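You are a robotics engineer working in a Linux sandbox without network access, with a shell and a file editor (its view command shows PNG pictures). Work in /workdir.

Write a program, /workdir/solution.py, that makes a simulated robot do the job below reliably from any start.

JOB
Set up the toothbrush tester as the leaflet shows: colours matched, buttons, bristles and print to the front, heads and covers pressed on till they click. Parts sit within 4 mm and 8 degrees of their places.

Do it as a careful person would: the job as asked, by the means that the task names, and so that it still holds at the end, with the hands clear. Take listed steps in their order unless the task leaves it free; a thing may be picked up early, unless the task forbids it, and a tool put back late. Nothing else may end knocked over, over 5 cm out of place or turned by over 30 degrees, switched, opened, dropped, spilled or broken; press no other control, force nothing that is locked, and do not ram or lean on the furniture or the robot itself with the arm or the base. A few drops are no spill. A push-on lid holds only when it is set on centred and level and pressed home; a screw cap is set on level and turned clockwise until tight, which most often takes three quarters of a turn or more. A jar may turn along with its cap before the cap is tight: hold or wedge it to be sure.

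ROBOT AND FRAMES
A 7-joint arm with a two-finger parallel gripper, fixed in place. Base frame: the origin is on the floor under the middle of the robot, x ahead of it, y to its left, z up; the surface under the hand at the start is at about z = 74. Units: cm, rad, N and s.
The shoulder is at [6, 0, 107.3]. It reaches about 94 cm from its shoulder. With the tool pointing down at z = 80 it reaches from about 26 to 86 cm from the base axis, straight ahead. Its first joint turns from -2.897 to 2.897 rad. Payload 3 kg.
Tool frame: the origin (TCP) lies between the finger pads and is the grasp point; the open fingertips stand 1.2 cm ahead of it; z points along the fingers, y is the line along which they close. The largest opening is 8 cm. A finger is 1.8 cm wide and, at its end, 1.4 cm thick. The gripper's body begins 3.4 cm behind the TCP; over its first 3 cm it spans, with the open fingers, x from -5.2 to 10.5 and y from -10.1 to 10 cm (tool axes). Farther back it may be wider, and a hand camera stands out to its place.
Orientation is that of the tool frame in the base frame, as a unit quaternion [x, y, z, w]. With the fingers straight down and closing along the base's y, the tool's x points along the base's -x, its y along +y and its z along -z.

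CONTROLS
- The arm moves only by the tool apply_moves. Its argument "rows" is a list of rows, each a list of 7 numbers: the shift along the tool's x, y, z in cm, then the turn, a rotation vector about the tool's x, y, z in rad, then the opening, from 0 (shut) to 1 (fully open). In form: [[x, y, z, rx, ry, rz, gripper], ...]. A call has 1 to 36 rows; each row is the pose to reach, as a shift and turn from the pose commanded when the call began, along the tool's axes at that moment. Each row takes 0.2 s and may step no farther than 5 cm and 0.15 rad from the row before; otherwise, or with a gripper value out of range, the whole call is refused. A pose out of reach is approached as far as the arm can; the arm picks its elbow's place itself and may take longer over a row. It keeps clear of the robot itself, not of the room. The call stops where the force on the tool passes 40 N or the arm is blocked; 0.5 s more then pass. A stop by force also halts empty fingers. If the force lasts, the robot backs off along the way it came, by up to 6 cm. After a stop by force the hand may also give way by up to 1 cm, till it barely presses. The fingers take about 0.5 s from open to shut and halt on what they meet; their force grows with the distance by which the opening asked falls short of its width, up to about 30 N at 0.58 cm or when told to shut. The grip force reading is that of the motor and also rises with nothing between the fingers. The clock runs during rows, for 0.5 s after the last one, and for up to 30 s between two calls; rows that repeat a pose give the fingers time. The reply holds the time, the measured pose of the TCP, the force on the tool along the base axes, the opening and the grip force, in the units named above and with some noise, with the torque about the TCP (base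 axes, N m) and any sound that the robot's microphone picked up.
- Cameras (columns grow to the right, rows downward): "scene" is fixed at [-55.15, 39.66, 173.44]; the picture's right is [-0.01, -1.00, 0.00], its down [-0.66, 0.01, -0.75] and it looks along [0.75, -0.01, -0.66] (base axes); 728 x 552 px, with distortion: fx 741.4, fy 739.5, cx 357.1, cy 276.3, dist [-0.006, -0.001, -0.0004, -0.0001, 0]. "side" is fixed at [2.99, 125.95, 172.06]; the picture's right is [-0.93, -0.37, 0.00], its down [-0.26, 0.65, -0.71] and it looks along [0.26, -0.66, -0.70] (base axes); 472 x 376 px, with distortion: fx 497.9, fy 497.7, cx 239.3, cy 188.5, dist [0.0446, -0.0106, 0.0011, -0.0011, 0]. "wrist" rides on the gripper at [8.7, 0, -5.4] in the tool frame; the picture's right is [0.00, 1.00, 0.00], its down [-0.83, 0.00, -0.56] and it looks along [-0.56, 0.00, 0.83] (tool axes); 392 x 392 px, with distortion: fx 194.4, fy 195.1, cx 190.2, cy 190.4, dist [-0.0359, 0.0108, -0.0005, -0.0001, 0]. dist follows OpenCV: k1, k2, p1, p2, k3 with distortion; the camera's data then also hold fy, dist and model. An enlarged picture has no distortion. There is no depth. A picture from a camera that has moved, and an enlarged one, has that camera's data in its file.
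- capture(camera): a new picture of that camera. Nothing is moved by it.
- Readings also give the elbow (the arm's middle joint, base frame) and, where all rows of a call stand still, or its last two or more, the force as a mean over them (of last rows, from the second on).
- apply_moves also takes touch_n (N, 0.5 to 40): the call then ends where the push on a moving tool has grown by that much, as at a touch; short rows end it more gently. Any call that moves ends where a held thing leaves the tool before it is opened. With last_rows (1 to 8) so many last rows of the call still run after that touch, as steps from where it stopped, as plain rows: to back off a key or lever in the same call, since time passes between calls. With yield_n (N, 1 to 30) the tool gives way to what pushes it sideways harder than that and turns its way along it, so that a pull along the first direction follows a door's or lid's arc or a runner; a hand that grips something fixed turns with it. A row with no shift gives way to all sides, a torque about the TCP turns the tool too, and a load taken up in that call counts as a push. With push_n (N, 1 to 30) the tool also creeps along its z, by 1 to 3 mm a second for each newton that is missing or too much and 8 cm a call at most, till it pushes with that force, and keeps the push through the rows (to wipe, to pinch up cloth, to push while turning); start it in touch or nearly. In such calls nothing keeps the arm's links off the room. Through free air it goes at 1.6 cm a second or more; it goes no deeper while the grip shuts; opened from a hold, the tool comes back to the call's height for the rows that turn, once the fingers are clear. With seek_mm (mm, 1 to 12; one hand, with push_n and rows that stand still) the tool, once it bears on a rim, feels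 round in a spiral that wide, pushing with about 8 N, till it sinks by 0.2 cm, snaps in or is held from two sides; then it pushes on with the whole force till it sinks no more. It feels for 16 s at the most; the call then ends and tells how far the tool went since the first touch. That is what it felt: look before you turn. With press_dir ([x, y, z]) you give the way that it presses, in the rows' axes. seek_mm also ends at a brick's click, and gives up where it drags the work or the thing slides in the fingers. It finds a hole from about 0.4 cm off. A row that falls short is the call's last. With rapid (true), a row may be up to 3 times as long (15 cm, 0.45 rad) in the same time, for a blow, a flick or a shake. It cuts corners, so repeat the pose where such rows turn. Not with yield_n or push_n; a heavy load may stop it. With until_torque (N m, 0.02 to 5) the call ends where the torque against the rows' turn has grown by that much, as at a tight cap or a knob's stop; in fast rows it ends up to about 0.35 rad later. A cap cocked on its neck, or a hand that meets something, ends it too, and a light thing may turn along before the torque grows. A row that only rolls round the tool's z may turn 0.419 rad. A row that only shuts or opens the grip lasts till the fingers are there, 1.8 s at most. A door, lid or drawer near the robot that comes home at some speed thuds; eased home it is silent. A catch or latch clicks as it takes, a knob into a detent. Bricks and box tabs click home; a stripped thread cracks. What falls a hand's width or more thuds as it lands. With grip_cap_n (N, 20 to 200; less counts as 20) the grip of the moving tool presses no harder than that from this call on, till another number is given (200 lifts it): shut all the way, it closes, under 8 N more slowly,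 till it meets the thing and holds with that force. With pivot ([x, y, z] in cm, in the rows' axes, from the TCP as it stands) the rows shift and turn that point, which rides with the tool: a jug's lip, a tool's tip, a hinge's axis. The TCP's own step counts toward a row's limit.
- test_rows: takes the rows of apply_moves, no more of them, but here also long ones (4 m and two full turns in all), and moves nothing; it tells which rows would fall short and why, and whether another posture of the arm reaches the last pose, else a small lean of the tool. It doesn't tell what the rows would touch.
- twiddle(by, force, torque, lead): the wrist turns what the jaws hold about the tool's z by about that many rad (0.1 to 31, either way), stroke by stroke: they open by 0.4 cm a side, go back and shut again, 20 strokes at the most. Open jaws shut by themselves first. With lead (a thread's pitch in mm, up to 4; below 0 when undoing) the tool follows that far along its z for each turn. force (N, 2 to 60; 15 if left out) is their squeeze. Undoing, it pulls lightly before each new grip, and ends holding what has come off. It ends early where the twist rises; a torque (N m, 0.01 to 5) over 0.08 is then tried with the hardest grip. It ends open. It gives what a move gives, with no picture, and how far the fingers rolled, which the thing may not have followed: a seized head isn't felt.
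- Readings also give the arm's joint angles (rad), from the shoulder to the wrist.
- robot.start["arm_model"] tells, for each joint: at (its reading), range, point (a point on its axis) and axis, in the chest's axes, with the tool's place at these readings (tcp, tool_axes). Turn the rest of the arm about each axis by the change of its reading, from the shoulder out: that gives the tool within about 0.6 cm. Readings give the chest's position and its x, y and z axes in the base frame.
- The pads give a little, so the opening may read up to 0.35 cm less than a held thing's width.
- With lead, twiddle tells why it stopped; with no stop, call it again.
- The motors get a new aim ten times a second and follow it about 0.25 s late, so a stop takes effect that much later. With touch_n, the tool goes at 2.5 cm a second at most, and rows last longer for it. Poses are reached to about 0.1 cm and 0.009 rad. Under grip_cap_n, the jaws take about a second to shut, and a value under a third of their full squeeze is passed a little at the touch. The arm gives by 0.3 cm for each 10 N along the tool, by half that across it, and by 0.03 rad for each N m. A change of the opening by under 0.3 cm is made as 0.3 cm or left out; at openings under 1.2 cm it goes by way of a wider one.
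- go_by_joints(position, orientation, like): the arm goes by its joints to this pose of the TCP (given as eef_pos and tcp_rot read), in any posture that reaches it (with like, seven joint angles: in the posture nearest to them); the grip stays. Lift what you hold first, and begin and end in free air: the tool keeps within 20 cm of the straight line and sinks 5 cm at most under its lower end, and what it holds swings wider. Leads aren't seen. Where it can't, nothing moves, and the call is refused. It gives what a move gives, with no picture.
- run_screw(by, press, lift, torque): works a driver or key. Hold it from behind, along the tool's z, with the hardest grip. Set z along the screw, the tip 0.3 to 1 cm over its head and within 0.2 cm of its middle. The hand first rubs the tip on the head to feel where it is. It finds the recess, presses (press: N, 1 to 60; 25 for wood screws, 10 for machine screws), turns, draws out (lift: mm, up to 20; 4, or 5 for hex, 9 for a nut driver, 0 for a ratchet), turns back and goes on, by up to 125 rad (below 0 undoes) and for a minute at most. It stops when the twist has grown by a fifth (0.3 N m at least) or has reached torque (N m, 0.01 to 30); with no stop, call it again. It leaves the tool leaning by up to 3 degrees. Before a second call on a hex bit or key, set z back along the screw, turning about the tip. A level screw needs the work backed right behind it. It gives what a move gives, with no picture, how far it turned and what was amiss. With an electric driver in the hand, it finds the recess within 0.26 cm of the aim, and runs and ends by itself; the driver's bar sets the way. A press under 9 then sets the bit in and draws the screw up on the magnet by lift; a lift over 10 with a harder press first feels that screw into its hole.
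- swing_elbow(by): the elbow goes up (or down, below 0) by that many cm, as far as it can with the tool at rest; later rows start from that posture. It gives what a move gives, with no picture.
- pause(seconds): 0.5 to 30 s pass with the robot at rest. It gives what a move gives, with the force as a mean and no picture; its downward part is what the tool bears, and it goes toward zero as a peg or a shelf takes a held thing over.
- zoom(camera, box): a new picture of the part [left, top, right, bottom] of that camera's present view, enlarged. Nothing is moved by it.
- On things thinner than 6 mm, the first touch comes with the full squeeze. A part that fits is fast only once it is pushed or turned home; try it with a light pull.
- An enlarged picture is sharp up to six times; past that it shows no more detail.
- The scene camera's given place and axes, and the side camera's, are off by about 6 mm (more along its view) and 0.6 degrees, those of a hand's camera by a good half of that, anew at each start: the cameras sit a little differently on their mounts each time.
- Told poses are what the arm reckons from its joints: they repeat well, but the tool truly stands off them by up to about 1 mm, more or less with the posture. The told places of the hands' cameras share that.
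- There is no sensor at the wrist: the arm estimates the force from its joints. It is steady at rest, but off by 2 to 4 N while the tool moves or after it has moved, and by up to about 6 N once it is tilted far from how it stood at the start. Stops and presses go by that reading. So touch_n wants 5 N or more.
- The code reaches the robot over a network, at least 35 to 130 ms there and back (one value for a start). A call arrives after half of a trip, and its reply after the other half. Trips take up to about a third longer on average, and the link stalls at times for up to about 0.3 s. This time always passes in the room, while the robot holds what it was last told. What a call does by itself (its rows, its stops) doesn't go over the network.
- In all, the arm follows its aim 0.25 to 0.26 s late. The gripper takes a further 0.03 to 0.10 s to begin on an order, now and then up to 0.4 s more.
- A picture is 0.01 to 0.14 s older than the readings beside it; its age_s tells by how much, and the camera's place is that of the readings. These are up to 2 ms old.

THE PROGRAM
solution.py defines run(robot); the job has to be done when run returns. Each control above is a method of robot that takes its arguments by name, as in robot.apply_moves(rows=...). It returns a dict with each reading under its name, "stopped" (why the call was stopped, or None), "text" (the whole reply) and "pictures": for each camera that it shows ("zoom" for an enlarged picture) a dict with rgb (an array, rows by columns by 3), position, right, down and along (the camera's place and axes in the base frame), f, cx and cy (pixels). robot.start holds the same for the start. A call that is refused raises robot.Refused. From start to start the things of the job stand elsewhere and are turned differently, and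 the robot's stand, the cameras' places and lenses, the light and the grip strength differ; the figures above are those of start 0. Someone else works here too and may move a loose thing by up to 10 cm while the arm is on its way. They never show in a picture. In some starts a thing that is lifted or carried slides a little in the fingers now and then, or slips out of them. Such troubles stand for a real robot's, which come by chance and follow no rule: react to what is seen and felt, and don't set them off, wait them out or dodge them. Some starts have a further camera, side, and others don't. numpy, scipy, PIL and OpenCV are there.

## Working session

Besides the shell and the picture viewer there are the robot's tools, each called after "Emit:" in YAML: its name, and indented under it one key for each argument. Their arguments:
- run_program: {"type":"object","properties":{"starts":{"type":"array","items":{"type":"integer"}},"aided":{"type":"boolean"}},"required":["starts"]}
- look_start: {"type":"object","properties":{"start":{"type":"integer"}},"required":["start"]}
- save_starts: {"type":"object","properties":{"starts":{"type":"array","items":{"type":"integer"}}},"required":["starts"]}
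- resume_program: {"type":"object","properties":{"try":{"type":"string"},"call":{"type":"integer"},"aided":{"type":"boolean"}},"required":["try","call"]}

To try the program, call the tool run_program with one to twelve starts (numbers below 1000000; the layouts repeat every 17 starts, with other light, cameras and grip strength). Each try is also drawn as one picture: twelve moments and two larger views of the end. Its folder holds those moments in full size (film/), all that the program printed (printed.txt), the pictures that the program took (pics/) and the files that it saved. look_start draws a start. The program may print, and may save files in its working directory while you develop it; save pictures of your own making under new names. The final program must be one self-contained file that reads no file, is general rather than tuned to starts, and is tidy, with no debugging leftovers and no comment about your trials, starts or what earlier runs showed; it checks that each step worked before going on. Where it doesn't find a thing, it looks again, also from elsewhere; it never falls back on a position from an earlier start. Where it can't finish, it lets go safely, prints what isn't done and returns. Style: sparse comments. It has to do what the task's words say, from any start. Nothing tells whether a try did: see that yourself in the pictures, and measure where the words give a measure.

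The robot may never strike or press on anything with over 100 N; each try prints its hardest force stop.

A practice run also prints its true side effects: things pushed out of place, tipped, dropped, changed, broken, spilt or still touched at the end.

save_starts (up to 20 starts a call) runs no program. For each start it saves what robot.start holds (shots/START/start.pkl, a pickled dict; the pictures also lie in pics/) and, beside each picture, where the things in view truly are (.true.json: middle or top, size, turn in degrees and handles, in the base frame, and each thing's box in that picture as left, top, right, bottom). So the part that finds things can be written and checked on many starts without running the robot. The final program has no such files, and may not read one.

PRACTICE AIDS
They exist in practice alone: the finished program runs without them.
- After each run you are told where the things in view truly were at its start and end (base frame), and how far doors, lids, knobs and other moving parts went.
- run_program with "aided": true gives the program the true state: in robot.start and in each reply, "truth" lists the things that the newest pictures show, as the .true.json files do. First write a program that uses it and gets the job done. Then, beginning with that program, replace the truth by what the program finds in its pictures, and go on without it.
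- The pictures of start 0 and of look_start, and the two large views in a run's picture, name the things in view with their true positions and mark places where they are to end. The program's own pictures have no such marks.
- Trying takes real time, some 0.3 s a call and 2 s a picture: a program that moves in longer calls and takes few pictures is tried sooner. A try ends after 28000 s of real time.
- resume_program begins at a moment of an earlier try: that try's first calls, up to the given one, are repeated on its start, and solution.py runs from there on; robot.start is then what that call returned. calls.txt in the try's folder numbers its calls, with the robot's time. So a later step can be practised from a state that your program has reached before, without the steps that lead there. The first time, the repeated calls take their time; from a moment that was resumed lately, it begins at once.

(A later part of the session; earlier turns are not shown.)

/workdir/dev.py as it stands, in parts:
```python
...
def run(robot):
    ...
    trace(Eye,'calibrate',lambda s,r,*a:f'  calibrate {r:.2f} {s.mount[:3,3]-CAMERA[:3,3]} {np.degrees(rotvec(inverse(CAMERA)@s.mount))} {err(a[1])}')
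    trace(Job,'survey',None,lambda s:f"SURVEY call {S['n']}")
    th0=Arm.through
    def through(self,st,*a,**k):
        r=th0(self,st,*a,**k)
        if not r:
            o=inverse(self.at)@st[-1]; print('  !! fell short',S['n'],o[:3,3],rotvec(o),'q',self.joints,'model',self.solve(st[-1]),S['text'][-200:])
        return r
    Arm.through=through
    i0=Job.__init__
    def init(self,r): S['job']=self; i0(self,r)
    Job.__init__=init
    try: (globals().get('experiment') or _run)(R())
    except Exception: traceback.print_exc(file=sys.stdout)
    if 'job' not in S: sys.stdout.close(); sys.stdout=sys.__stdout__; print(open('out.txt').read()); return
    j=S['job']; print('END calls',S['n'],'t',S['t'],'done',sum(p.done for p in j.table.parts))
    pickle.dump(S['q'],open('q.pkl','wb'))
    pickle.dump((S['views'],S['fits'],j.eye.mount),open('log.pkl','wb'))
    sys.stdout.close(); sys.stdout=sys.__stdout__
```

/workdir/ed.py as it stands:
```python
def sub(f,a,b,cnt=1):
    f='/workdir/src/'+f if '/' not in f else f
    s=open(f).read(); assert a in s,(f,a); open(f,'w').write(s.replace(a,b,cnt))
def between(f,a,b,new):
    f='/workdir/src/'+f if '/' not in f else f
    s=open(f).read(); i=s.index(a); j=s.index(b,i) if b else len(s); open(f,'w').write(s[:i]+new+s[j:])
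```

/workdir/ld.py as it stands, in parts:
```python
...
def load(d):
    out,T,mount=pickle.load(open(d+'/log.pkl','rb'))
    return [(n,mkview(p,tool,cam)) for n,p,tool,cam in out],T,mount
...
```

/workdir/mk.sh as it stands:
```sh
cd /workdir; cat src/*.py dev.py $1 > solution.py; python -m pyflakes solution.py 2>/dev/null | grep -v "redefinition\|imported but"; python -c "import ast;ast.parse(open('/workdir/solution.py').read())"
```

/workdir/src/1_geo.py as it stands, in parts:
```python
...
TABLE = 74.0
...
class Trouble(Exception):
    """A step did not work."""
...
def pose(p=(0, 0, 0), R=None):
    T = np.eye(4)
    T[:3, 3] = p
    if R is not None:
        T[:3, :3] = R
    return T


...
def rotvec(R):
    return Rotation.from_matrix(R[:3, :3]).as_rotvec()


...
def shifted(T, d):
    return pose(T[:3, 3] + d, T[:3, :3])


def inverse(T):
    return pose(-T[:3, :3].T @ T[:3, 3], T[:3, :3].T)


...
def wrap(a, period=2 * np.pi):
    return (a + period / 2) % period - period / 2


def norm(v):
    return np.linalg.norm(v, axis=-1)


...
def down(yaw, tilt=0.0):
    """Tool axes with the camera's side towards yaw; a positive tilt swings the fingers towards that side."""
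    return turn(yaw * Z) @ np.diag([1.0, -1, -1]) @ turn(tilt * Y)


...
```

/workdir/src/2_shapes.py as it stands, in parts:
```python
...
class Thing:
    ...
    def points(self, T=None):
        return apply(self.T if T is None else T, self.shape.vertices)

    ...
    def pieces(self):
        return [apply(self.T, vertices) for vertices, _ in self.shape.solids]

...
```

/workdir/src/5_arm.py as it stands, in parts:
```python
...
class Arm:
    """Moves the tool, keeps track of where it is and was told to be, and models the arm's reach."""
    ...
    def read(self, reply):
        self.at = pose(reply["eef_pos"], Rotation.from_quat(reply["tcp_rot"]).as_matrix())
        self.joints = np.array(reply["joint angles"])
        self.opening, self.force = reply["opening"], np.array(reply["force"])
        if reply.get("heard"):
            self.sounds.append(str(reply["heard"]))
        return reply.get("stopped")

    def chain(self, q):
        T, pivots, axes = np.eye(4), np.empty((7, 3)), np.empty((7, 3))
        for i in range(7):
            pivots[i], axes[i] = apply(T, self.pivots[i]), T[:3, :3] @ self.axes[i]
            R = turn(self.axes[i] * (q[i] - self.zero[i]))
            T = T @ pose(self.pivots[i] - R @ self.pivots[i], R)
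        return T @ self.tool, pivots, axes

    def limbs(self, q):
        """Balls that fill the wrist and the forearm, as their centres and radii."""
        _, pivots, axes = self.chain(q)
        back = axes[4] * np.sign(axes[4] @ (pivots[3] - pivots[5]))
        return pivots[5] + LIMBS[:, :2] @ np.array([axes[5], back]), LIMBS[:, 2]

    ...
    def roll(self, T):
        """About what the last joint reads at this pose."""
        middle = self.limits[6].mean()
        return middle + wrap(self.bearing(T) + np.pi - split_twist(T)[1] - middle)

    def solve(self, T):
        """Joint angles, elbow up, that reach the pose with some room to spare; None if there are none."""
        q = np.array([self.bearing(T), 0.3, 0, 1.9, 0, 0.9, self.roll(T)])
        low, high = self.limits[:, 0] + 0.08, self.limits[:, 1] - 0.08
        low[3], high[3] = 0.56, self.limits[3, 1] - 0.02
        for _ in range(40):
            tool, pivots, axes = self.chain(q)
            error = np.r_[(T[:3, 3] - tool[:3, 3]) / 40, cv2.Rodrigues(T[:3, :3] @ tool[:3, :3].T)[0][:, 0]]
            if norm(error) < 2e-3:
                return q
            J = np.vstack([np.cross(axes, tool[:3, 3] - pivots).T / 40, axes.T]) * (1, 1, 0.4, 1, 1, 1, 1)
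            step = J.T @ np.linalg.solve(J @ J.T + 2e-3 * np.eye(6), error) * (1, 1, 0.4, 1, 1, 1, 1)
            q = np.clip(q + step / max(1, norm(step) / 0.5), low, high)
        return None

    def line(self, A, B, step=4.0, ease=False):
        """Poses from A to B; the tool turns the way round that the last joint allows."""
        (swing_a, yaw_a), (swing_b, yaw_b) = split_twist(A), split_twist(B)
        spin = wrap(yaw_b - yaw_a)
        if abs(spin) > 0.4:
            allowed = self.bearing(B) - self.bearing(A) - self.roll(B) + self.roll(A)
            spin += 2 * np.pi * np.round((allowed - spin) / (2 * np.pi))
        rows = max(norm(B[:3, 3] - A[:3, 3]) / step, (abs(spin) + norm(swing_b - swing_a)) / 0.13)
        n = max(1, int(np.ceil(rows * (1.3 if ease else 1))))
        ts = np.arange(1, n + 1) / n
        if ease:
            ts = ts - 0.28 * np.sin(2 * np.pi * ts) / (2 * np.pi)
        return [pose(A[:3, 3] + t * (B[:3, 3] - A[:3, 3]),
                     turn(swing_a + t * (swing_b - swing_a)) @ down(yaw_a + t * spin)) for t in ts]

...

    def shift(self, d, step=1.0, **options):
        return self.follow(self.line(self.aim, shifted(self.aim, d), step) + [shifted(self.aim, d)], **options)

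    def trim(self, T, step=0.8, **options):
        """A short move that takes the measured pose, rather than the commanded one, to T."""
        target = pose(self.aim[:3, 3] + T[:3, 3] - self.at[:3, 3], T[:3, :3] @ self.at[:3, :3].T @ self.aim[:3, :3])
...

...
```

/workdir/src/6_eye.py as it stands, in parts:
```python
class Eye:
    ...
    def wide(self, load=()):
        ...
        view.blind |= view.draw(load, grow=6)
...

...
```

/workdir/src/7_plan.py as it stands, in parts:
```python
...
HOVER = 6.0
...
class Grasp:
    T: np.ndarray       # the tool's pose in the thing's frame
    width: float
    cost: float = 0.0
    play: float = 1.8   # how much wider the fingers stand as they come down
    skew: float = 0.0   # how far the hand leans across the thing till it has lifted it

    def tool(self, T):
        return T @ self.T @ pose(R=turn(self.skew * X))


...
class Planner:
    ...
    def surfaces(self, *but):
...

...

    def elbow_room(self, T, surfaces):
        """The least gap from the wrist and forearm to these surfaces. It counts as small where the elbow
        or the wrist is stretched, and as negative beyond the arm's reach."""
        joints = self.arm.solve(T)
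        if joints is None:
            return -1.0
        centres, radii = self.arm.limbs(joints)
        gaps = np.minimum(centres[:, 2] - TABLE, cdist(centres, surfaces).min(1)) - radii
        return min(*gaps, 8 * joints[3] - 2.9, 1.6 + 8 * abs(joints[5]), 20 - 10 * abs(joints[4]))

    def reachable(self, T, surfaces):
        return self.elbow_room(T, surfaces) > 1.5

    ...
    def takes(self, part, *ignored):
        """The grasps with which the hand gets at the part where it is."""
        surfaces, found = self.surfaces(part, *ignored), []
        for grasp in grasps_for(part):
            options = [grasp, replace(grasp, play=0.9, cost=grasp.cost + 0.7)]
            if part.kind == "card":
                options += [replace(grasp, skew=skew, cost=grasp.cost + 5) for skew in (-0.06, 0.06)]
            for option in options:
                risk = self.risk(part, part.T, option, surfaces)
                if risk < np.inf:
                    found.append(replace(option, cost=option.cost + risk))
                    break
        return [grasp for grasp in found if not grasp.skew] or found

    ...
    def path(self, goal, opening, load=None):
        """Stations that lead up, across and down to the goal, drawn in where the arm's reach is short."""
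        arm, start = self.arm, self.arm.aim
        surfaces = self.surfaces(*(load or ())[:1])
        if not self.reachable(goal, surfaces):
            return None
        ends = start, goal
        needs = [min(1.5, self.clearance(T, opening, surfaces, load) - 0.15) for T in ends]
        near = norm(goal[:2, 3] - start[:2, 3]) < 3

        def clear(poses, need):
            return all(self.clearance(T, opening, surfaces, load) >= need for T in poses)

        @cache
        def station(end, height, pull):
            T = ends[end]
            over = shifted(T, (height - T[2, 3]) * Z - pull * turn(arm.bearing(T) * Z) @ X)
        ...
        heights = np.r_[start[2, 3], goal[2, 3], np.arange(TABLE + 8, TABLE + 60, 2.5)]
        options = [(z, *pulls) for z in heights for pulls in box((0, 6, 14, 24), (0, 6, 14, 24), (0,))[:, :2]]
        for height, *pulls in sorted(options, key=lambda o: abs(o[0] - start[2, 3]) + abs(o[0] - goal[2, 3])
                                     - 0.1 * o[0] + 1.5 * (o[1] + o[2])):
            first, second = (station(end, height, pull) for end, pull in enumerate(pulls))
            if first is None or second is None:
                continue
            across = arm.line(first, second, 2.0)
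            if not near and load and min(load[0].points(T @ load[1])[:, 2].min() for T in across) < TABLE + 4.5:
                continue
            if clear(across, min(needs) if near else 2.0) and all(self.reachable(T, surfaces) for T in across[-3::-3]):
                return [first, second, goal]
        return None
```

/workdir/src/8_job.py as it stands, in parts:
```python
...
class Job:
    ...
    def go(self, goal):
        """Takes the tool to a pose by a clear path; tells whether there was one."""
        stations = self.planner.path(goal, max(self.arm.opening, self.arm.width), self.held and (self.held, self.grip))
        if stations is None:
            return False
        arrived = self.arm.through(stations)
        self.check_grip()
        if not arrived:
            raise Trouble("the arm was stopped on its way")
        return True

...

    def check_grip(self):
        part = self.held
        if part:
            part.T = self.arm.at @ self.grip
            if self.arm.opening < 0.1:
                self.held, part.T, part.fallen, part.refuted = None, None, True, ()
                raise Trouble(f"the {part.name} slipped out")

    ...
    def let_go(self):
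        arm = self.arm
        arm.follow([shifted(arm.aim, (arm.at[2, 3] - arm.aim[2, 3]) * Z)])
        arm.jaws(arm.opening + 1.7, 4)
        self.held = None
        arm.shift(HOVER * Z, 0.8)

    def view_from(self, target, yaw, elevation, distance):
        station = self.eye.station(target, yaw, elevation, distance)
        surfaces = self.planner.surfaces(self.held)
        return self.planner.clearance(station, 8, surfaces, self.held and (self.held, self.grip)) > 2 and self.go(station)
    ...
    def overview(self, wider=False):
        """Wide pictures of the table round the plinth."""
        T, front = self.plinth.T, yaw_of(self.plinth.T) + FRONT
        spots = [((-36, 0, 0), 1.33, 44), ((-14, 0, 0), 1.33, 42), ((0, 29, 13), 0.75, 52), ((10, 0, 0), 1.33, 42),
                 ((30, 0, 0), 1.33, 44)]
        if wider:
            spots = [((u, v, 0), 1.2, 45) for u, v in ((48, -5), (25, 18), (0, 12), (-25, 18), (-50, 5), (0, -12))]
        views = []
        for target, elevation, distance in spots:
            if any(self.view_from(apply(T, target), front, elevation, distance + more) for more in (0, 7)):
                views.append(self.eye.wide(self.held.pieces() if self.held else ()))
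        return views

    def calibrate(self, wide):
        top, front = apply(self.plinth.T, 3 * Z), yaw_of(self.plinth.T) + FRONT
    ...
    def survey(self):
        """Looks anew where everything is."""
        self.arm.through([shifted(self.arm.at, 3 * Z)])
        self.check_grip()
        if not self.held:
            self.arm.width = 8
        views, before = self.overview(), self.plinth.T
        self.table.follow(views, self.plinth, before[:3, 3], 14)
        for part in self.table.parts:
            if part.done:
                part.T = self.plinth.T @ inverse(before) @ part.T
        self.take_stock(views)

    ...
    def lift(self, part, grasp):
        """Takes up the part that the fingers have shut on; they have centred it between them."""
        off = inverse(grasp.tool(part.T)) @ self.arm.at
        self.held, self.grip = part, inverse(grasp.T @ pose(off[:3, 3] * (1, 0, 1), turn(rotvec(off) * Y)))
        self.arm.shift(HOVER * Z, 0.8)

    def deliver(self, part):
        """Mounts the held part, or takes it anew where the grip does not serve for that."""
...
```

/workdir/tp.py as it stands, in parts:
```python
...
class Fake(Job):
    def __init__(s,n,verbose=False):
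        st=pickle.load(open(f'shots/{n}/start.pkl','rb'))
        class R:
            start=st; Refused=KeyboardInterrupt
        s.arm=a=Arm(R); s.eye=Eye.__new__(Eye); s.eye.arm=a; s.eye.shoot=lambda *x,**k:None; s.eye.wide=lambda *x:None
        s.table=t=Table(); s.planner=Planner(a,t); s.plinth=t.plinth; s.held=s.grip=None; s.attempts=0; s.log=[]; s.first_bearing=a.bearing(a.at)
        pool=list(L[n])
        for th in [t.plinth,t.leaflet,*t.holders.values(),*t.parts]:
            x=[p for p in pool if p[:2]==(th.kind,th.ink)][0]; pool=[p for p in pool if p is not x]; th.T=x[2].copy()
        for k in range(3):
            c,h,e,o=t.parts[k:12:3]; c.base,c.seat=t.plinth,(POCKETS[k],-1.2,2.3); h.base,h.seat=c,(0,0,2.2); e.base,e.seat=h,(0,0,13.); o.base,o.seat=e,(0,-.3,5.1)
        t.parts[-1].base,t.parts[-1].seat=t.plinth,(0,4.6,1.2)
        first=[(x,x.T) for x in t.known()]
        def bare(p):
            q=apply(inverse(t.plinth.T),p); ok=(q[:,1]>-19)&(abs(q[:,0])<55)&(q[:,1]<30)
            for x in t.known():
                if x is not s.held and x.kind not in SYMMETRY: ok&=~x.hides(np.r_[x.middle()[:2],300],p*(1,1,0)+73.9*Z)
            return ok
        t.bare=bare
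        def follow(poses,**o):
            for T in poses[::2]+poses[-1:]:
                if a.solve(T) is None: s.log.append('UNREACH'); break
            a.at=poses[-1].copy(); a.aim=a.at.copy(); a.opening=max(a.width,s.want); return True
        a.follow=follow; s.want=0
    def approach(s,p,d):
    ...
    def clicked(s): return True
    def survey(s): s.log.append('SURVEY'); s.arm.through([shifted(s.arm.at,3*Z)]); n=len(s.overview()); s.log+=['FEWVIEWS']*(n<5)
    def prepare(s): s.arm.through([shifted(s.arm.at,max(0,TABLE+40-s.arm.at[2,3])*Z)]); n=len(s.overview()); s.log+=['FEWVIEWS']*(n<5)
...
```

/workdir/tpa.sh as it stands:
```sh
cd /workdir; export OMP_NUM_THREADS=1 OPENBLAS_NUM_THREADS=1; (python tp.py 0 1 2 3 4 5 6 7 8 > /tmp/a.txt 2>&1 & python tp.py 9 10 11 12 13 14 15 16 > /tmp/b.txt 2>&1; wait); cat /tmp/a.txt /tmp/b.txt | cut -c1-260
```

```bash
cd /workdir; cat > /tmp/ns.py <<'E'
import sys; sys.path.insert(0,'/workdir')
from tp import *
for s in (12,0,8,13,15,16):
    Q=pickle.load(open(f'runs/019_start{s}/q.pkl','rb'))
    j=Fake(s); a=j.arm
    print(s,'start',a.joints.round(2),'zero',a.zero.round(2))
    last=None; k=0
    for n,q,p,r in Q:
        q=np.array(q)
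        if last is not None and norm(q-last)<0.35: continue
        last=q; k+=1
        tool,piv,ax=a.chain(q); J=np.vstack([np.cross(ax,tool[:3,3]-piv).T/40,ax.T]); nv=np.linalg.svd(J)[2][-1]; nv*=np.sign(nv[2])
        if k%(3 if s==12 else 9)==0: print('  ',n,q.round(2),'null',nv.round(2),'n.(q-q0) %.2f'%(nv@(q-a.joints)), 'b %.2f'%np.arctan2(p[1],p[0]-6))
E
OMP_NUM_THREADS=1 python /tmp/ns.py
```

```text
12 start [ 1.3  -0.54  0.02  2.64  0.01  1.04  1.31] zero [ 1.3  -0.54  0.02  2.64  0.01  1.05  1.31]
   5 [ 1.48  0.26 -0.13  1.63  0.14  1.43  0.54] null [-0.64 -0.02  0.73  0.01 -0.18 -0.02  0.12] n.(q-q0) -0.37 b 1.40
   11 [ 1.06 -0.01 -0.48  2.03 -0.05  1.32 -0.18] null [-0.71  0.    0.71 -0.    0.01 -0.   -0.01] n.(q-q0) -0.16 b 0.57
   17 [ 1.26  0.05 -0.57  2.23  0.31  0.93  1.22] null [-0.7  -0.02  0.71  0.   -0.05 -0.01  0.04] n.(q-q0) -0.42 b 0.75
   24 [ 0.99 -0.22 -0.11  2.4  -0.05  0.94  0.83] null [-0.7   0.02  0.68  0.    0.18 -0.01 -0.14] n.(q-q0) 0.20 b 0.87
   35 [ 1.08  0.31 -0.12  2.3  -0.38  0.61 -1.06] null [-0.66 -0.02  0.64 -0.02 -0.32  0.07  0.22] n.(q-q0) -0.38 b 0.92
   66 [ 1.52  0.54  0.    2.01 -0.    0.59  1.7 ] null [-0.56  0.    0.55 -0.   -0.51  0.    0.34] n.(q-q0) 0.01 b 1.53
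   105 [ 1.17  0.19 -0.05  2.23  0.01  0.72 -0.36] null [-0.68 -0.01  0.69  0.   -0.2  -0.    0.14] n.(q-q0) -0.19 b 1.12
   132 [ 0.96  0.05 -0.34  2.31  0.02  0.78 -0.17] null [-0.7  -0.01  0.71  0.   -0.05 -0.    0.04] n.(q-q0) -0.07 b 0.62
   170 [ 0.69  0.36 -0.37  2.22  0.22  0.59 -0.43] null [-0.62 -0.09  0.61  0.02 -0.4  -0.05  0.28] n.(q-q0) -0.48 b 0.31
   202 [ 0.73 -0.04 -0.11  2.25  0.    0.93 -0.18] null [-0.71  0.    0.7  -0.    0.04  0.   -0.03] n.(q-q0) 0.36 b 0.62
   223 [ 1.23  0.4  -1.01  2.47  0.63  0.48  0.28] null [-0.44 -0.31  0.4   0.06 -0.59 -0.2   0.4 ] n.(q-q0) -1.35 b 0.11
   230 [ 1.48  0.01 -0.45  2.01  0.05  1.32  0.22] null [-0.71 -0.    0.71 -0.   -0.01 -0.    0.01] n.(q-q0) -0.47 b 1.05
   236 [ 1.08  0.28 -0.92  1.74  0.11  1.4  -0.65] null [-0.58 -0.22  0.71  0.01 -0.27 -0.03  0.2 ] n.(q-q0) -1.14 b 0.23
   247 [ 1.45  0.08 -0.55  2.02  0.07  1.31  0.09] null [-0.7  -0.03  0.71  0.   -0.06 -0.    0.05] n.(q-q0) -0.58 b 0.92
   267 [ 0.95  0.45 -0.55  2.59  0.1   0.3  -1.09] null [-0.45 -0.12  0.31  0.01 -0.67 -0.02  0.49] n.(q-q0) -1.35 b 0.25
   287 [ 1.06  0.44 -0.56  2.33  0.5   0.48 -1.4 ] null [-0.56 -0.16  0.51  0.04 -0.51 -0.13  0.35] n.(q-q0) -1.46 b 0.45
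   294 [ 1.33 -0.35 -0.5   2.16 -0.23  0.92  0.16] null [-0.69  0.12  0.59  0.01  0.33 -0.06 -0.23] n.(q-q0) -0.11 b 0.77
   300 [ 1.17 -0.13 -0.8   2.44  0.59  0.66  1.56] null [-0.69  0.1   0.68 -0.02  0.19  0.07 -0.13] n.(q-q0) -0.37 b 0.45
   309 [ 1.43  0.29 -0.96  2.4   0.9   0.52  1.7 ] null [-0.57 -0.26  0.58  0.05 -0.4  -0.22  0.25] n.(q-q0) -1.01 b 0.45
0 start [ 0.51 -0.22  0.    2.46  0.    0.9   0.51] zero [ 0.51 -0.21  0.    2.46  0.    0.9   0.51]
   17 [0.77 0.04 0.03 2.24 0.28 0.89 1.33] null [-0.7   0.    0.71  0.   -0.04 -0.01  0.03] n.(q-q0) -0.15 b 0.85
   66 [ 1.01  0.18  0.37  2.62 -0.62  0.53 -0.66] null [-0.7   0.05  0.66 -0.02 -0.21  0.07  0.15] n.(q-q0) -0.16 b 1.37
   132 [ 0.73  0.03 -0.    2.33 -0.    0.78 -0.05] null [-0.71 -0.    0.71 -0.   -0.03  0.    0.02] n.(q-q0) -0.17 b 0.72
   227 [-0.27 -0.5   1.26  2.36  0.61  0.78 -0.18] null [-0.34 -0.47  0.25 -0.06  0.6   0.26 -0.41] n.(q-q0) 1.34 b 1.02
   277 [-0.25 -0.34  0.95  2.43  0.45  0.69 -0.38] null [-0.57 -0.25  0.54 -0.04  0.45  0.13 -0.32] n.(q-q0) 1.43 b 0.72
   329 [ 0.35  0.01  0.59  2.22 -0.1   0.87  0.92] null [-0.71  0.    0.71 -0.   -0.01  0.    0.01] n.(q-q0) 0.53 b 0.92
8 start [ 0.85 -0.17  0.    2.26  0.    1.05  0.85] zero [ 0.85 -0.17  0.    2.26  0.    1.05  0.85]
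   17 [ 1.02  0.19 -0.14  2.05  0.31  0.93  1.4 ] null [-0.68 -0.02  0.71  0.01 -0.16 -0.04  0.11] n.(q-q0) -0.21 b 0.93
   51 [ 1.19  0.58  0.16  1.64 -0.12  0.93  0.23] null [-0.55  0.05  0.65 -0.01 -0.45  0.03  0.26] n.(q-q0) -0.15 b 1.33
   101 [ 0.67  0.62  0.4   1.97  0.37  0.36 -0.28] null [-0.45  0.1   0.44  0.04 -0.63 -0.1   0.43] n.(q-q0) -0.32 b 1.08
   147 [ 0.7   0.26  0.41  2.06 -0.15  0.85  0.4 ] null [-0.66  0.07  0.69 -0.01 -0.25  0.02  0.17] n.(q-q0) 0.37 b 1.08
   187 [-0.05 -0.06  0.28  2.4  -0.07  0.74  0.82] null [-0.7  -0.01  0.7   0.    0.07 -0.   -0.05] n.(q-q0) 0.83 b 0.22
   266 [ 0.16  0.12  0.67  2.08 -0.09  0.97  0.07] null [-0.69  0.06  0.71 -0.   -0.12  0.01  0.09] n.(q-q0) 0.90 b 0.81
   318 [-0.69 -0.89  1.44  2.17  1.05  1.07 -0.51] null [ 0.12  0.62  0.14  0.06 -0.52 -0.48  0.25] n.(q-q0) -1.36 b 0.95
   389 [-0.86 -0.98  1.55  1.96  1.    1.3   0.22] null [ 0.03  0.61  0.28  0.06 -0.52 -0.45  0.25] n.(q-q0) -0.91 b 0.99
13 start [ 0.58 -0.07  0.02  2.36  0.    0.85  0.6 ] zero [ 0.58 -0.07  0.02  2.36  0.    0.85  0.6 ]
   17 [ 0.71  0.34 -0.1   1.82  0.28  1.06  1.18] null [-0.64 -0.02  0.7   0.01 -0.26 -0.05  0.17] n.(q-q0) -0.17 b 0.68
   56 [ 0.84  0.48 -0.09  2.04  0.07  0.62 -0.46] null [-0.58 -0.03  0.59  0.01 -0.46 -0.02  0.31] n.(q-q0) -0.59 b 0.75
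   150 [ 0.56  0.7  -0.36  1.66  0.31  0.84 -0.65] null [-0.5  -0.13  0.6   0.03 -0.53 -0.1   0.3 ] n.(q-q0) -0.87 b 0.25
   233 [ 0.37  0.1   0.46  2.11 -0.08  0.69  0.08] null [-0.69  0.03  0.71 -0.   -0.12  0.01  0.08] n.(q-q0) 0.43 b 0.82
   309 [ 0.23 -0.26  0.92  2.53  0.29  0.79 -1.17] null [-0.61 -0.2   0.62 -0.02  0.35  0.07 -0.26] n.(q-q0) 1.37 b 1.14
15 start [ 0.94 -0.09  0.01  2.13  0.    1.1   0.95] zero [ 0.94 -0.08  0.01  2.13  0.    1.1   0.95]
   17 [ 1.    0.32 -0.24  1.86  0.35  1.02  1.31] null [-0.64 -0.05  0.7   0.02 -0.26 -0.06  0.16] n.(q-q0) -0.27 b 0.84
   67 [ 1.37  0.55 -0.02  2.    0.02  0.59  0.69] null [-0.56 -0.01  0.55  0.   -0.52 -0.01  0.34] n.(q-q0) -0.36 b 1.35
   153 [ 1.07  0.27 -0.1   1.84  0.04  1.03  0.17] null [-0.65 -0.02  0.71  0.   -0.22 -0.01  0.14] n.(q-q0) -0.28 b 0.98
   247 [ 0.67  0.46 -0.38  1.89  0.16  0.77  0.67] null [-0.58 -0.11  0.63  0.01 -0.42 -0.04  0.27] n.(q-q0) -0.28 b 0.30
   288 [ 0.01  0.37  0.4   2.33 -0.2   0.73 -2.92] null [-0.64  0.1   0.61 -0.01 -0.38  0.05  0.27] n.(q-q0) -0.10 b 0.43
   327 [-0.63  0.92  1.25  2.76 -0.28  0.04 -1.35] null [ 0.03 -0.1   0.15  0.04  0.78 -0.04 -0.59] n.(q-q0) 1.24 b 1.10
16 start [-0.07 -0.39 -0.01  2.64 -0.01  0.88 -0.08] zero [-0.07 -0.39 -0.01  2.64 -0.01  0.88 -0.08]
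   17 [ 0.51  0.74  0.39  1.26 -0.23  1.55  0.12] null [-0.47  0.13  0.71 -0.02 -0.44  0.07  0.24] n.(q-q0) 0.38 b 0.77
   36 [ 0.36  0.42  0.48  2.09 -0.2   1.01  0.22] null [-0.62  0.13  0.65 -0.01 -0.34  0.05  0.24] n.(q-q0) 0.30 b 0.83
   75 [ 0.32  0.68  0.52  1.75 -0.36  1.07  0.21] null [-0.52  0.19  0.61 -0.03 -0.47  0.12  0.29] n.(q-q0) 0.63 b 0.77
   167 [-0.08  0.71  0.39  1.65 -0.34  0.85 -0.62] null [-0.49  0.14  0.6  -0.03 -0.53  0.1   0.3 ] n.(q-q0) 0.44 b 0.25
   266 [-0.41  0.6   0.61  2.09 -0.6   0.62 -2.85] null [-0.51  0.21  0.52 -0.05 -0.53  0.18  0.34] n.(q-q0) 0.07 b 0.22
   331 [ 1.2   0.81  0.45  1.48 -0.65  1.75 -0.27] null [-0.49  0.18  0.69 -0.04 -0.39  0.21  0.23] n.(q-q0) 0.35 b 1.39
```

```bash
cd /workdir; cat > x5.py <<'E'


def experiment(robot):
    j=Job(robot); a=j.arm
    def rep(tag,r=None):
        m=a.solve(a.at); print(tag,'q',a.joints,'model',m,'dev %.1f'%norm(a.limbs(a.joints)[0]-a.limbs(m)[0])[:4].max(), 'elbow z %.1f / %.1f'%(a.chain(a.joints)[1][3,2],a.chain(m)[1][3,2]),a.at[:3,3], (r or {}).get('time_s'),(r or {}).get('stopped'),(r or {}).get('elbow'))
    def sw(by=30):
        try:
            r=robot.swing_elbow(by=by); a.read(r); rep('swung',r); print('   ',r['text'][:150].replace('\n',' | '))
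        except robot.Refused as e: print('refused',e)
    rep('start')
    a.through([pose((52,22,108),down(-1.64))]); rep('over')
    a.through([pose((52,22,90),down(-1.64))]); rep('low')
    a.through([pose((52,22,108),down(-1.64))]); rep('over')
    sw(); sw()
    a.through([pose((52,22,90),down(-1.64))]); rep('low')
    sw()
    a.through([pose((52,22,108),down(-1.64))]); rep('over')
    a.through([pose((16,60,108),down(-2.4))]); rep('left')
    a.through([pose((62,5,108),down(-2.4))]); rep('right')
    sw()
    a.through([pose((62,5,88),down(-2.4))]); rep('low')
    a.through([pose((62,5,108),down(-2.4))]); rep('right')
    a.through([pose((40,30,115),down(-2.4,-0.4))]); rep('near')
    sw(); sw(0.5)
    try:
        r=robot.go_by_joints(position=a.at[:3,3].tolist(),orientation=Rotation.from_matrix(a.at[:3,:3]).as_quat().tolist(),like=a.solve(a.at).tolist()); a.read(r); rep('joints',r)
    except robot.Refused as e: print('refused',e)
E
sh mk.sh x5.py
```

```text
(no output)
```

Emit:
run_program:
  starts: [12]
  aided: true

```text
start 12: the program ran to its end; ended at 39 s after 18 calls; force stops 0; side effects: none; picture: runs/020_start12/film.png
truly, at the start (base frame, cm): brush cradle middle [8.6, 60.2, 75.6], turned -11.0 degrees; teal toothbrush handle middle [24.9, 52.3, 82.0], turned -34.0 degrees; brush cradle middle [22.6, 41.5, 75.6], turned -147.0 degrees; pink toothbrush handle middle [30.0, 48.9, 82.0], turned -34.0 degrees; brush cradle middle [33.7, 22.7, 75.6], turned 13.0 degrees; black toothbrush handle middle [19.7, 55.8, 82.0], turned -34.0 degrees; back card middle [72.0, 18.5, 81.4], turned -33.0 degrees; teal brush head middle [64.4, 7.9, 78.7], turned -56.0 degrees; teal head cover middle [53.4, 5.5, 75.0],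 turned -33.0 degrees; pink brush head middle [58.3, 17.0, 78.7], turned -56.0 degrees; pink head cover middle [45.2, 10.1, 75.0], turned -9.0 degrees; black brush head middle [61.4, 12.4, 78.7], turned -56.0 degrees; black head cover middle [52.4, 22.3, 75.0], turned -22.0 degrees; handle holder middle [24.9, 52.3, 75.7], turned -34.0 degrees; tester plinth middle [43.5, 36.4, 75.5], turned -45.0 degrees
truly, at the end (base frame, cm): brush cradle middle [8.6, 60.2, 75.6], turned -11.0 degrees; teal toothbrush handle middle [24.9, 52.3, 82.0], turned -34.0 degrees; brush cradle middle [22.6, 41.5, 75.6], turned -147.0 degrees; pink toothbrush handle middle [30.0, 48.9, 82.0], turned -34.0 degrees; brush cradle middle [33.7, 22.7, 75.6], turned 13.0 degrees; black toothbrush handle middle [19.7, 55.8, 82.0], turned -34.0 degrees; back card middle [72.0, 18.5, 81.4], turned -33.0 degrees; teal brush head middle [64.4, 7.9, 78.7], turned -56.0 degrees; teal head cover middle [53.4, 5.5, 75.0], turned -33.0 degrees; pink brush head middle [58.3, 17.0, 78.7], turned -56.0 degrees; pink head cover middle [45.2, 10.1, 75.0], turned -9.0 degrees; black brush head middle [61.4, 12.4, 78.7], turned -56.0 degrees; black head cover middle [52.4, 22.3, 75.0], turned -22.0 degrees; tester plinth middle [43.5, 36.4, 75.5], turned -45.0 degrees
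```

```bash
cd /workdir; cat runs/020*/out.txt | cut -c1-260
```

```text
start q [ 1.3  -0.54  0.02  2.64  0.01  1.04  1.31] model [ 1.32 -0.54  0.    2.64  0.    1.05  1.32] dev 0.1 elbow z 138.6 / 138.6 [ 15.12  35.74 105.77] None None None
over q [ 1.33 -0.18 -0.85  2.18 -0.15  1.09 -0.94] model [ 0.45 -0.12 -0.    2.18 -0.    1.08 -1.06] dev 2.0 elbow z 139.4 / 139.6 [ 52.02  22.   108.02] None None None
low q [ 1.32  0.25 -0.85  2.35  0.31  0.65 -1.28] model [ 0.44  0.16  0.    2.37  0.    0.62 -1.06] dev 3.5 elbow z 136.6 / 137.2 [51.96 21.9  89.97] None None None
over q [ 1.39 -0.2  -0.91  2.18 -0.17  1.09 -0.93] model [ 0.45 -0.12  0.    2.18  0.    1.08 -1.06] dev 2.3 elbow z 139.3 / 139.6 [ 51.95  22.   107.97] None None None
swung q [ 1.39 -0.2  -0.91  2.18 -0.17  1.09 -0.93] model [ 0.45 -0.12  0.    2.18  0.    1.08 -1.06] dev 2.3 elbow z 139.3 / 139.6 [ 51.95  22.   107.98] 9.4 None [12.2, -2.3, 139.31]
    time_s: 9.4 | eef_pos: [51.95, 22.0, 107.98] | tcp_rot: [-0.683, 0.731, 0.001, 0.0] | force: [0.1, 0.4, -0.5] | torque: [-0.11, -0.12, -0.04] | opening: 7.99 | fi
swung q [ 1.39 -0.2  -0.91  2.18 -0.17  1.09 -0.93] model [ 0.45 -0.12  0.    2.18  0.    1.08 -1.06] dev 2.3 elbow z 139.3 / 139.6 [ 51.95  22.   107.98] 10.3 None [12.2, -2.3, 139.31]
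    time_s: 10.3 | eef_pos: [51.95, 22.0, 107.98] | tcp_rot: [-0.683, 0.731, 0.001, 0.0] | force: [0.2, 0.5, -0.6] | torque: [-0.12, -0.11, -0.04] | opening: 7.99 | f
low q [ 1.34  0.26 -0.88  2.35  0.33  0.65 -1.29] model [ 0.44  0.16  0.    2.36  0.    0.62 -1.06] dev 3.6 elbow z 136.5 / 137.2 [52.02 21.94 89.94] None None None
swung q [ 1.01  0.19 -0.56  2.36  0.17  0.63 -1.18] model [ 0.44  0.16  0.    2.36  0.    0.62 -1.06] dev 1.9 elbow z 137.0 / 137.2 [52.02 21.94 89.95] 13.8 None [16.51, 8.6, 136.97]
    time_s: 13.8 | eef_pos: [52.02, 21.94, 89.95] | tcp_rot: [-0.683, 0.731, 0.0, 0.0] | force: [0.0, 0.9, -0.1] | torque: [0.01, -0.05, 0.13] | opening: 7.99 | finge
over q [ 1.   -0.14 -0.53  2.19 -0.08  1.08 -1.  ] model [ 0.44 -0.12  0.    2.19  0.    1.08 -1.06] dev 1.1 elbow z 139.6 / 139.7 [ 51.92  21.93 107.97] None None None
left q [1.4  0.18 0.01 1.81 0.   1.15 0.66] model [ 1.41  0.18 -0.    1.81 -0.    1.15  0.66] dev 0.1 elbow z 136.9 / 136.9 [ 16.01  60.01 108.04] None None None
right q [ 0.79  0.05 -0.71  2.    0.04  1.11 -0.68] model [ 0.09  0.04  0.    2.    0.    1.11 -0.65] dev 0.4 elbow z 138.5 / 138.6 [ 61.97   5.   107.97] None None None
swung q [ 0.79  0.05 -0.71  2.    0.04  1.11 -0.68] model [ 0.09  0.04  0.    2.    0.    1.11 -0.65] dev 0.4 elbow z 138.5 / 138.6 [ 61.97   5.   107.99] 27.5 None [15.3, 1.72, 138.6]
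    time_s: 27.5 | eef_pos: [61.97, 5.0, 107.99] | tcp_rot: [-0.361, 0.933, 0.001, -0.001] | force: [0.1, 1.9, 0.7] | torque: [-0.21, 0.02, 0.11] | opening: 7.99 | fi
low q [ 0.71  0.4  -0.62  2.17  0.37  0.68 -0.91] model [ 0.09  0.33  0.    2.18  0.    0.64 -0.65] dev 3.9 elbow z 133.8 / 134.6 [61.98  4.88 87.95] None None None
right q [ 0.81  0.05 -0.74  2.    0.04  1.11 -0.68] model [ 0.09  0.04  0.    2.    0.    1.11 -0.65] dev 0.4 elbow z 138.6 / 138.6 [ 61.92   4.92 108.  ] None None None
near q [ 0.99 -0.56 -0.24  2.52 -0.19  0.78  0.12] model [ 0.72 -0.54 -0.    2.53  0.01  0.76 -0.03] dev 2.5 elbow z 138.3 / 138.6 [ 39.96  29.97 115.01] None None None
swung q [ 0.99 -0.56 -0.24  2.52 -0.19  0.78  0.12] model [ 0.72 -0.54 -0.    2.53  0.01  0.76 -0.03] dev 2.5 elbow z 138.3 / 138.6 [ 39.96  29.97 115.01] 36.6 None [2.22, -9.42, 138.29]
    time_s: 36.6 | eef_pos: [39.96, 29.97, 115.01] | tcp_rot: [-0.355, 0.914, 0.071, 0.183] | force: [0.7, 0.4, -0.4] | torque: [-0.2, -0.2, 0.08] | opening: 7.99 | f
swung q [ 0.99 -0.56 -0.24  2.52 -0.19  0.78  0.12] model [ 0.72 -0.54 -0.    2.53  0.01  0.76 -0.03] dev 2.5 elbow z 138.3 / 138.6 [ 39.96  29.97 115.01] 37.5 None [2.22, -9.42, 138.29]
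    time_s: 37.5 | eef_pos: [39.96, 29.97, 115.01] | tcp_rot: [-0.355, 0.914, 0.071, 0.183] | force: [0.7, 0.4, -0.6] | torque: [-0.19, -0.21, 0.09] | opening: 7.99
joints q [ 0.73 -0.54 -0.01  2.53  0.01  0.76 -0.02] model [ 0.72 -0.54 -0.    2.53  0.01  0.76 -0.03] dev 0.1 elbow z 138.6 / 138.6 [ 39.98  29.95 115.  ] 38.7 None [-0.9, -6.2, 138.59]
END calls 18 t 38.7 done 0
```

```bash
cd /workdir; python - <<'E'
from ed import *
sub('5_arm.py','''            J = np.vstack([np.cross(axes, tool[:3, 3] - pivots).T / 40, axes.T]) * (1, 1, 0.4, 1, 1, 1, 1)
            step = J.T @ np.linalg.solve(J @ J.T + 2e-3 * np.eye(6), error) * (1, 1, 0.4, 1, 1, 1, 1)
''','''            J = np.vstack([np.cross(axes, tool[:3, 3] - pivots).T / 40, axes.T]) * (1, 1, 0, 1, 1, 1, 1)
            step = J.T @ np.linalg.solve(J @ J.T + 1e-3 * np.eye(6), error)
''')
sub('5_arm.py','''        spin = wrap(yaw_b - yaw_a)
        if abs(spin) > 0.4:
            allowed = self.bearing(B) - self.bearing(A) - self.roll(B) + self.roll(A)
            spin += 2 * np.pi * np.round((allowed - spin) / (2 * np.pi))
''','''        spin, sweep = wrap(yaw_b - yaw_a), self.bearing(B) - self.bearing(A)
        if abs(spin - sweep) > 0.4:
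            spin = sweep - self.roll(B) + self.roll(A)
''')
sub('5_arm.py','''    def shift(self, d, step=1.0, **options):''','''    def by_joints(self, T, like):
        stopped = self.read(self.robot.go_by_joints(position=T[:3, 3].tolist(), like=like.tolist(),
                                                    orientation=Rotation.from_matrix(T[:3, :3]).as_quat().tolist()))
        self.aim = self.at.copy() if stopped else T
        return not stopped

    def raise_elbow(self):
        """Brings the elbow, which drifts as the tool travels, back up to where the model has it."""
        start, goal = self.joints, self.solve(self.aim)
        if goal is None or abs(goal - start)[6] > 2:
            return True
        count = int(abs(goal - start).max() / 0.4 + 0.7)
        return all(self.by_joints(self.aim, start + (goal - start) * (k + 1) / count) for k in range(count))

    def shift(self, d, step=1.0, **options):''')
sub('7_plan.py','def elbow_room(self, T, surfaces):','def elbow_room(self, T, surfaces, drift=0.0):')
sub('7_plan.py','.min(1)) - radii\n','.min(1)) - radii - drift\n')
sub('7_plan.py','''    def reachable(self, T, surfaces):
        return self.elbow_room(T, surfaces) > 1.5''','''    def reachable(self, T, surfaces, drift=0.0):
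        return self.elbow_room(T, surfaces, drift) > 1.5''')
sub('7_plan.py','near = norm(goal[:2, 3] - start[:2, 3]) < 3','near = norm(goal[:2, 3] - start[:2, 3]) < 3 and norm(rotvec(inverse(start) @ goal)) < 0.3')
sub('7_plan.py','''            if not near and load and min(load[0].points(T @ load[1])[:, 2].min() for T in across) < TABLE + 4.5:
                continue
            if clear(across, min(needs) if near else 2.0) and all(self.reachable(T, surfaces) for T in across[-3::-3]):
                return [first, second, goal]
''','''            if near and clear(across, min(needs)):
                return [first, second, goal]
            if load and min(load[0].points(T @ load[1])[:, 2].min() for T in across) < TABLE + 4.5:
                continue
            if clear(across, 2.0) and all(self.reachable(T, surfaces, drift=4) for T in across[::-3]):
                return [first, second, goal]
''')
sub('7_plan.py','''cost=grasp.cost + 5) for skew in (-0.06, 0.06)]''','''cost=grasp.cost + 5) for skew in (-0.06, 0.06, -0.13, 0.13)]''')
sub('7_plan.py','''    skew: float = 0.0   # how far the hand leans across the thing till it has lifted it''','''    skew: float = 0.0   # how far the hand must lean across the thing to reach it''')
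sub('8_job.py','''        stations = self.planner.path(goal, max(self.arm.opening, self.arm.width), self.held and (self.held, self.grip))
        if stations is None:
            return False
        arrived = self.arm.through(stations)
''','''        arm = self.arm
        stations = self.planner.path(goal, max(arm.opening, arm.width), self.held and (self.held, self.grip))
        if stations is None:
            return False
        if goal[2, 3] < TABLE + 33 and not np.allclose(stations[0][:2], goal[:2], atol=0.3):
            arrived = arm.through(stations[:2]) and arm.raise_elbow() and arm.through(stations[2:])
        else:
            arrived = arm.through(stations)
''')
sub('8_job.py','''    def check_grip(self):''','''    def withdraw(self):
        """Rises clear of everything and takes a plain posture, from wherever the arm has got to."""
        arm = self.arm
        bearing = arm.bearing(arm.at)
        height = TABLE + (50 if self.held else 40)
        plain = pose((55 * np.cos(bearing), 55 * np.sin(bearing), height), down(bearing + np.pi))
        arm.through([shifted(arm.at, 3 * Z)])
        self.check_grip()
        if not self.go(plain):
            arm.through([shifted(arm.at, max(0, height - arm.at[2, 3]) * Z)])
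            arm.by_joints(plain, arm.solve(plain))
            self.check_grip()
        if not self.held:
            arm.width = 8

    def check_grip(self):''')
sub('8_job.py','''        self.arm.through([shifted(self.arm.at, 3 * Z)])
        self.check_grip()
        if not self.held:
            self.arm.width = 8
        views, before''','''        self.withdraw()
        views, before''')
sub('8_job.py','''                views.append(self.eye.wide(self.held.pieces() if self.held else ()))
        return views''','''                views.append(self.eye.wide(self.held.pieces() if self.held else ()))
        if not views:
            raise Trouble("the camera does not get over the table")
        return views''')
sub('8_job.py','''        self.arm.shift(HOVER * Z, 0.8)

    def deliver''','''        if grasp.skew:
            self.draw_in(part, grasp)
        self.arm.shift(HOVER * Z, 0.8)

    def draw_in(self, card, grasp):
        """Slides the card with its holder into reach and sets it upright, as it binds in the slot if it leans."""
        holder = self.table.holders["card"]
        way = -np.sign(card.T[:3, 1] @ card.T[:3, 3]) * card.T[:3, 1]
        for distance in 21 * abs(grasp.skew) + np.array([1.7, 1.5]):
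            self.arm.trim(shifted(card.T @ inverse(self.grip), distance * way), 0.15)
        if holder.T is not None:
            holder.T = shifted(holder.T, distance * way)

    def deliver''')
sub('/workdir/tp.py',"        a.follow=follow; s.want=0","""        def byj(T,like): a.at=T.copy(); a.aim=T.copy(); s.log.append('JOINTS'); return True
        a.follow=follow; s.want=0; a.raise_elbow=lambda:True; a.by_joints=byj""")
sub('/workdir/tp.py',"s.arm.through([shifted(s.arm.at,3*Z)]); n=","s.withdraw(); n=")
E
sh tpa.sh
```

```text
0 26s scar[9,0.00] DOWN[-27.   9.] RE[9,0.85] | the tester is set up
1 31s scar[9,0.00] DOWN[-24. -12.] RE[9,0.85] | the tester is set up
2 24s wcra gap2.6 scar[9,0.00] DOWN[-24.   9.] RE[9,0.85] | the tester is set up
3 29s wcra gap2.6 scar[9,0.85] gap2.3 | the tester is set up
4 21s scar[9,0.85] | the tester is set up
5 31s scar[9,0.00] gap3.9 DOWN[-36. -12.] RE[9,0.85] | the tester is set up
6 31s tcov gap4.0 scar[9,0.00] DOWN[-24. -12.] RE[9,0.85] | the tester is set up
7 34s scar[9,0.00] DOWN[-24. -12.] RE[9,0.85] | the tester is set up
8 41s DOWN[-21. -12.] DOWN[ 39. -12.] DOWN[-12. -12.] wcra t0.55 gap3.2 DOWN[-39. -12.] scar[9,0.85] | the tester is set up
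9 27s tcov gap3.3 scar[9,0.00] DOWN[ 36. -12.] RE[9,0.85] | the tester is set up
10 21s FEWVIEWS tcov gap3.6 scar[9,0.85] | the tester is set up
11 28s bcov t0.50 gap2.9 scar[9,0.00] DOWN[-27. -12.] RE[9,0.85] | the tester is set up
12 36s DRAGblack cover bcov gap3.7 scar[9,0.00] DOWN[-36.  12.] RE[9,0.85] | the tester is set up
13 33s scar[9,0.00!]s DOWN[-24. -12.] RE[9,0.85] | the tester is set up
14 30s phea gap4.0 scar[9,0.00] DOWN[-39.  -9.] RE[9,0.85] | the tester is set up
15 35s wcra gap2.9 tcov gap3.9 DRAGpink cover scar[9,0.00] DOWN[  6. -15.] RE[9,0.85] | the tester is set up
16 41s DOWN[-21. -12.] scar[-9,0.00!] DOWN[-21. -12.] RE[-9,0.85] | the tester is set up
```

```bash
cd /workdir; python - <<'E'
from ed import *
sub('8_job.py','''        if goal[2, 3] < TABLE + 33 and not np.allclose(stations[0][:2], goal[:2], atol=0.3):
            arrived = arm.through(stations[:2]) and arm.raise_elbow() and arm.through(stations[2:])
        else:
            arrived = arm.through(stations)
''','''        arrived = arm.through(stations) and arm.raise_elbow() and (np.allclose(stations[-1], goal) or arm.through([goal]))
''')
sub('7_plan.py','return [first, second, goal]','return first, second',2)
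sub('7_plan.py','"""Stations that lead up, across and down to the goal, drawn in where the arm\'s reach is short."""','"""Two stations, over the start and over the goal, drawn in where the arm\'s reach is short."""')
sub('/workdir/dev.py',"    Arm.through=through\n","""    Arm.through=through
    tk0=Job.lift
    def lift(self,p,g):
        a=self.arm; m=a.solve(a.at); Sf=self.planner.surfaces(p); c,rad=a.limbs(a.joints); gap=(cdist(c,Sf).min(1)-rad).min()
        dev=-1 if m is None else norm(c-a.limbs(m)[0])[:4].max()
        if gap<3.5 or not 0<=dev<1.2: print(f'  limbs gap {gap:.1f} dev {dev:.1f} q {a.joints}')
        tk0(self,p,g); S['grip0']=inverse(self.grip)
    Job.lift=lift
""")
E
sh mk.sh
```

```text
(no output)
```

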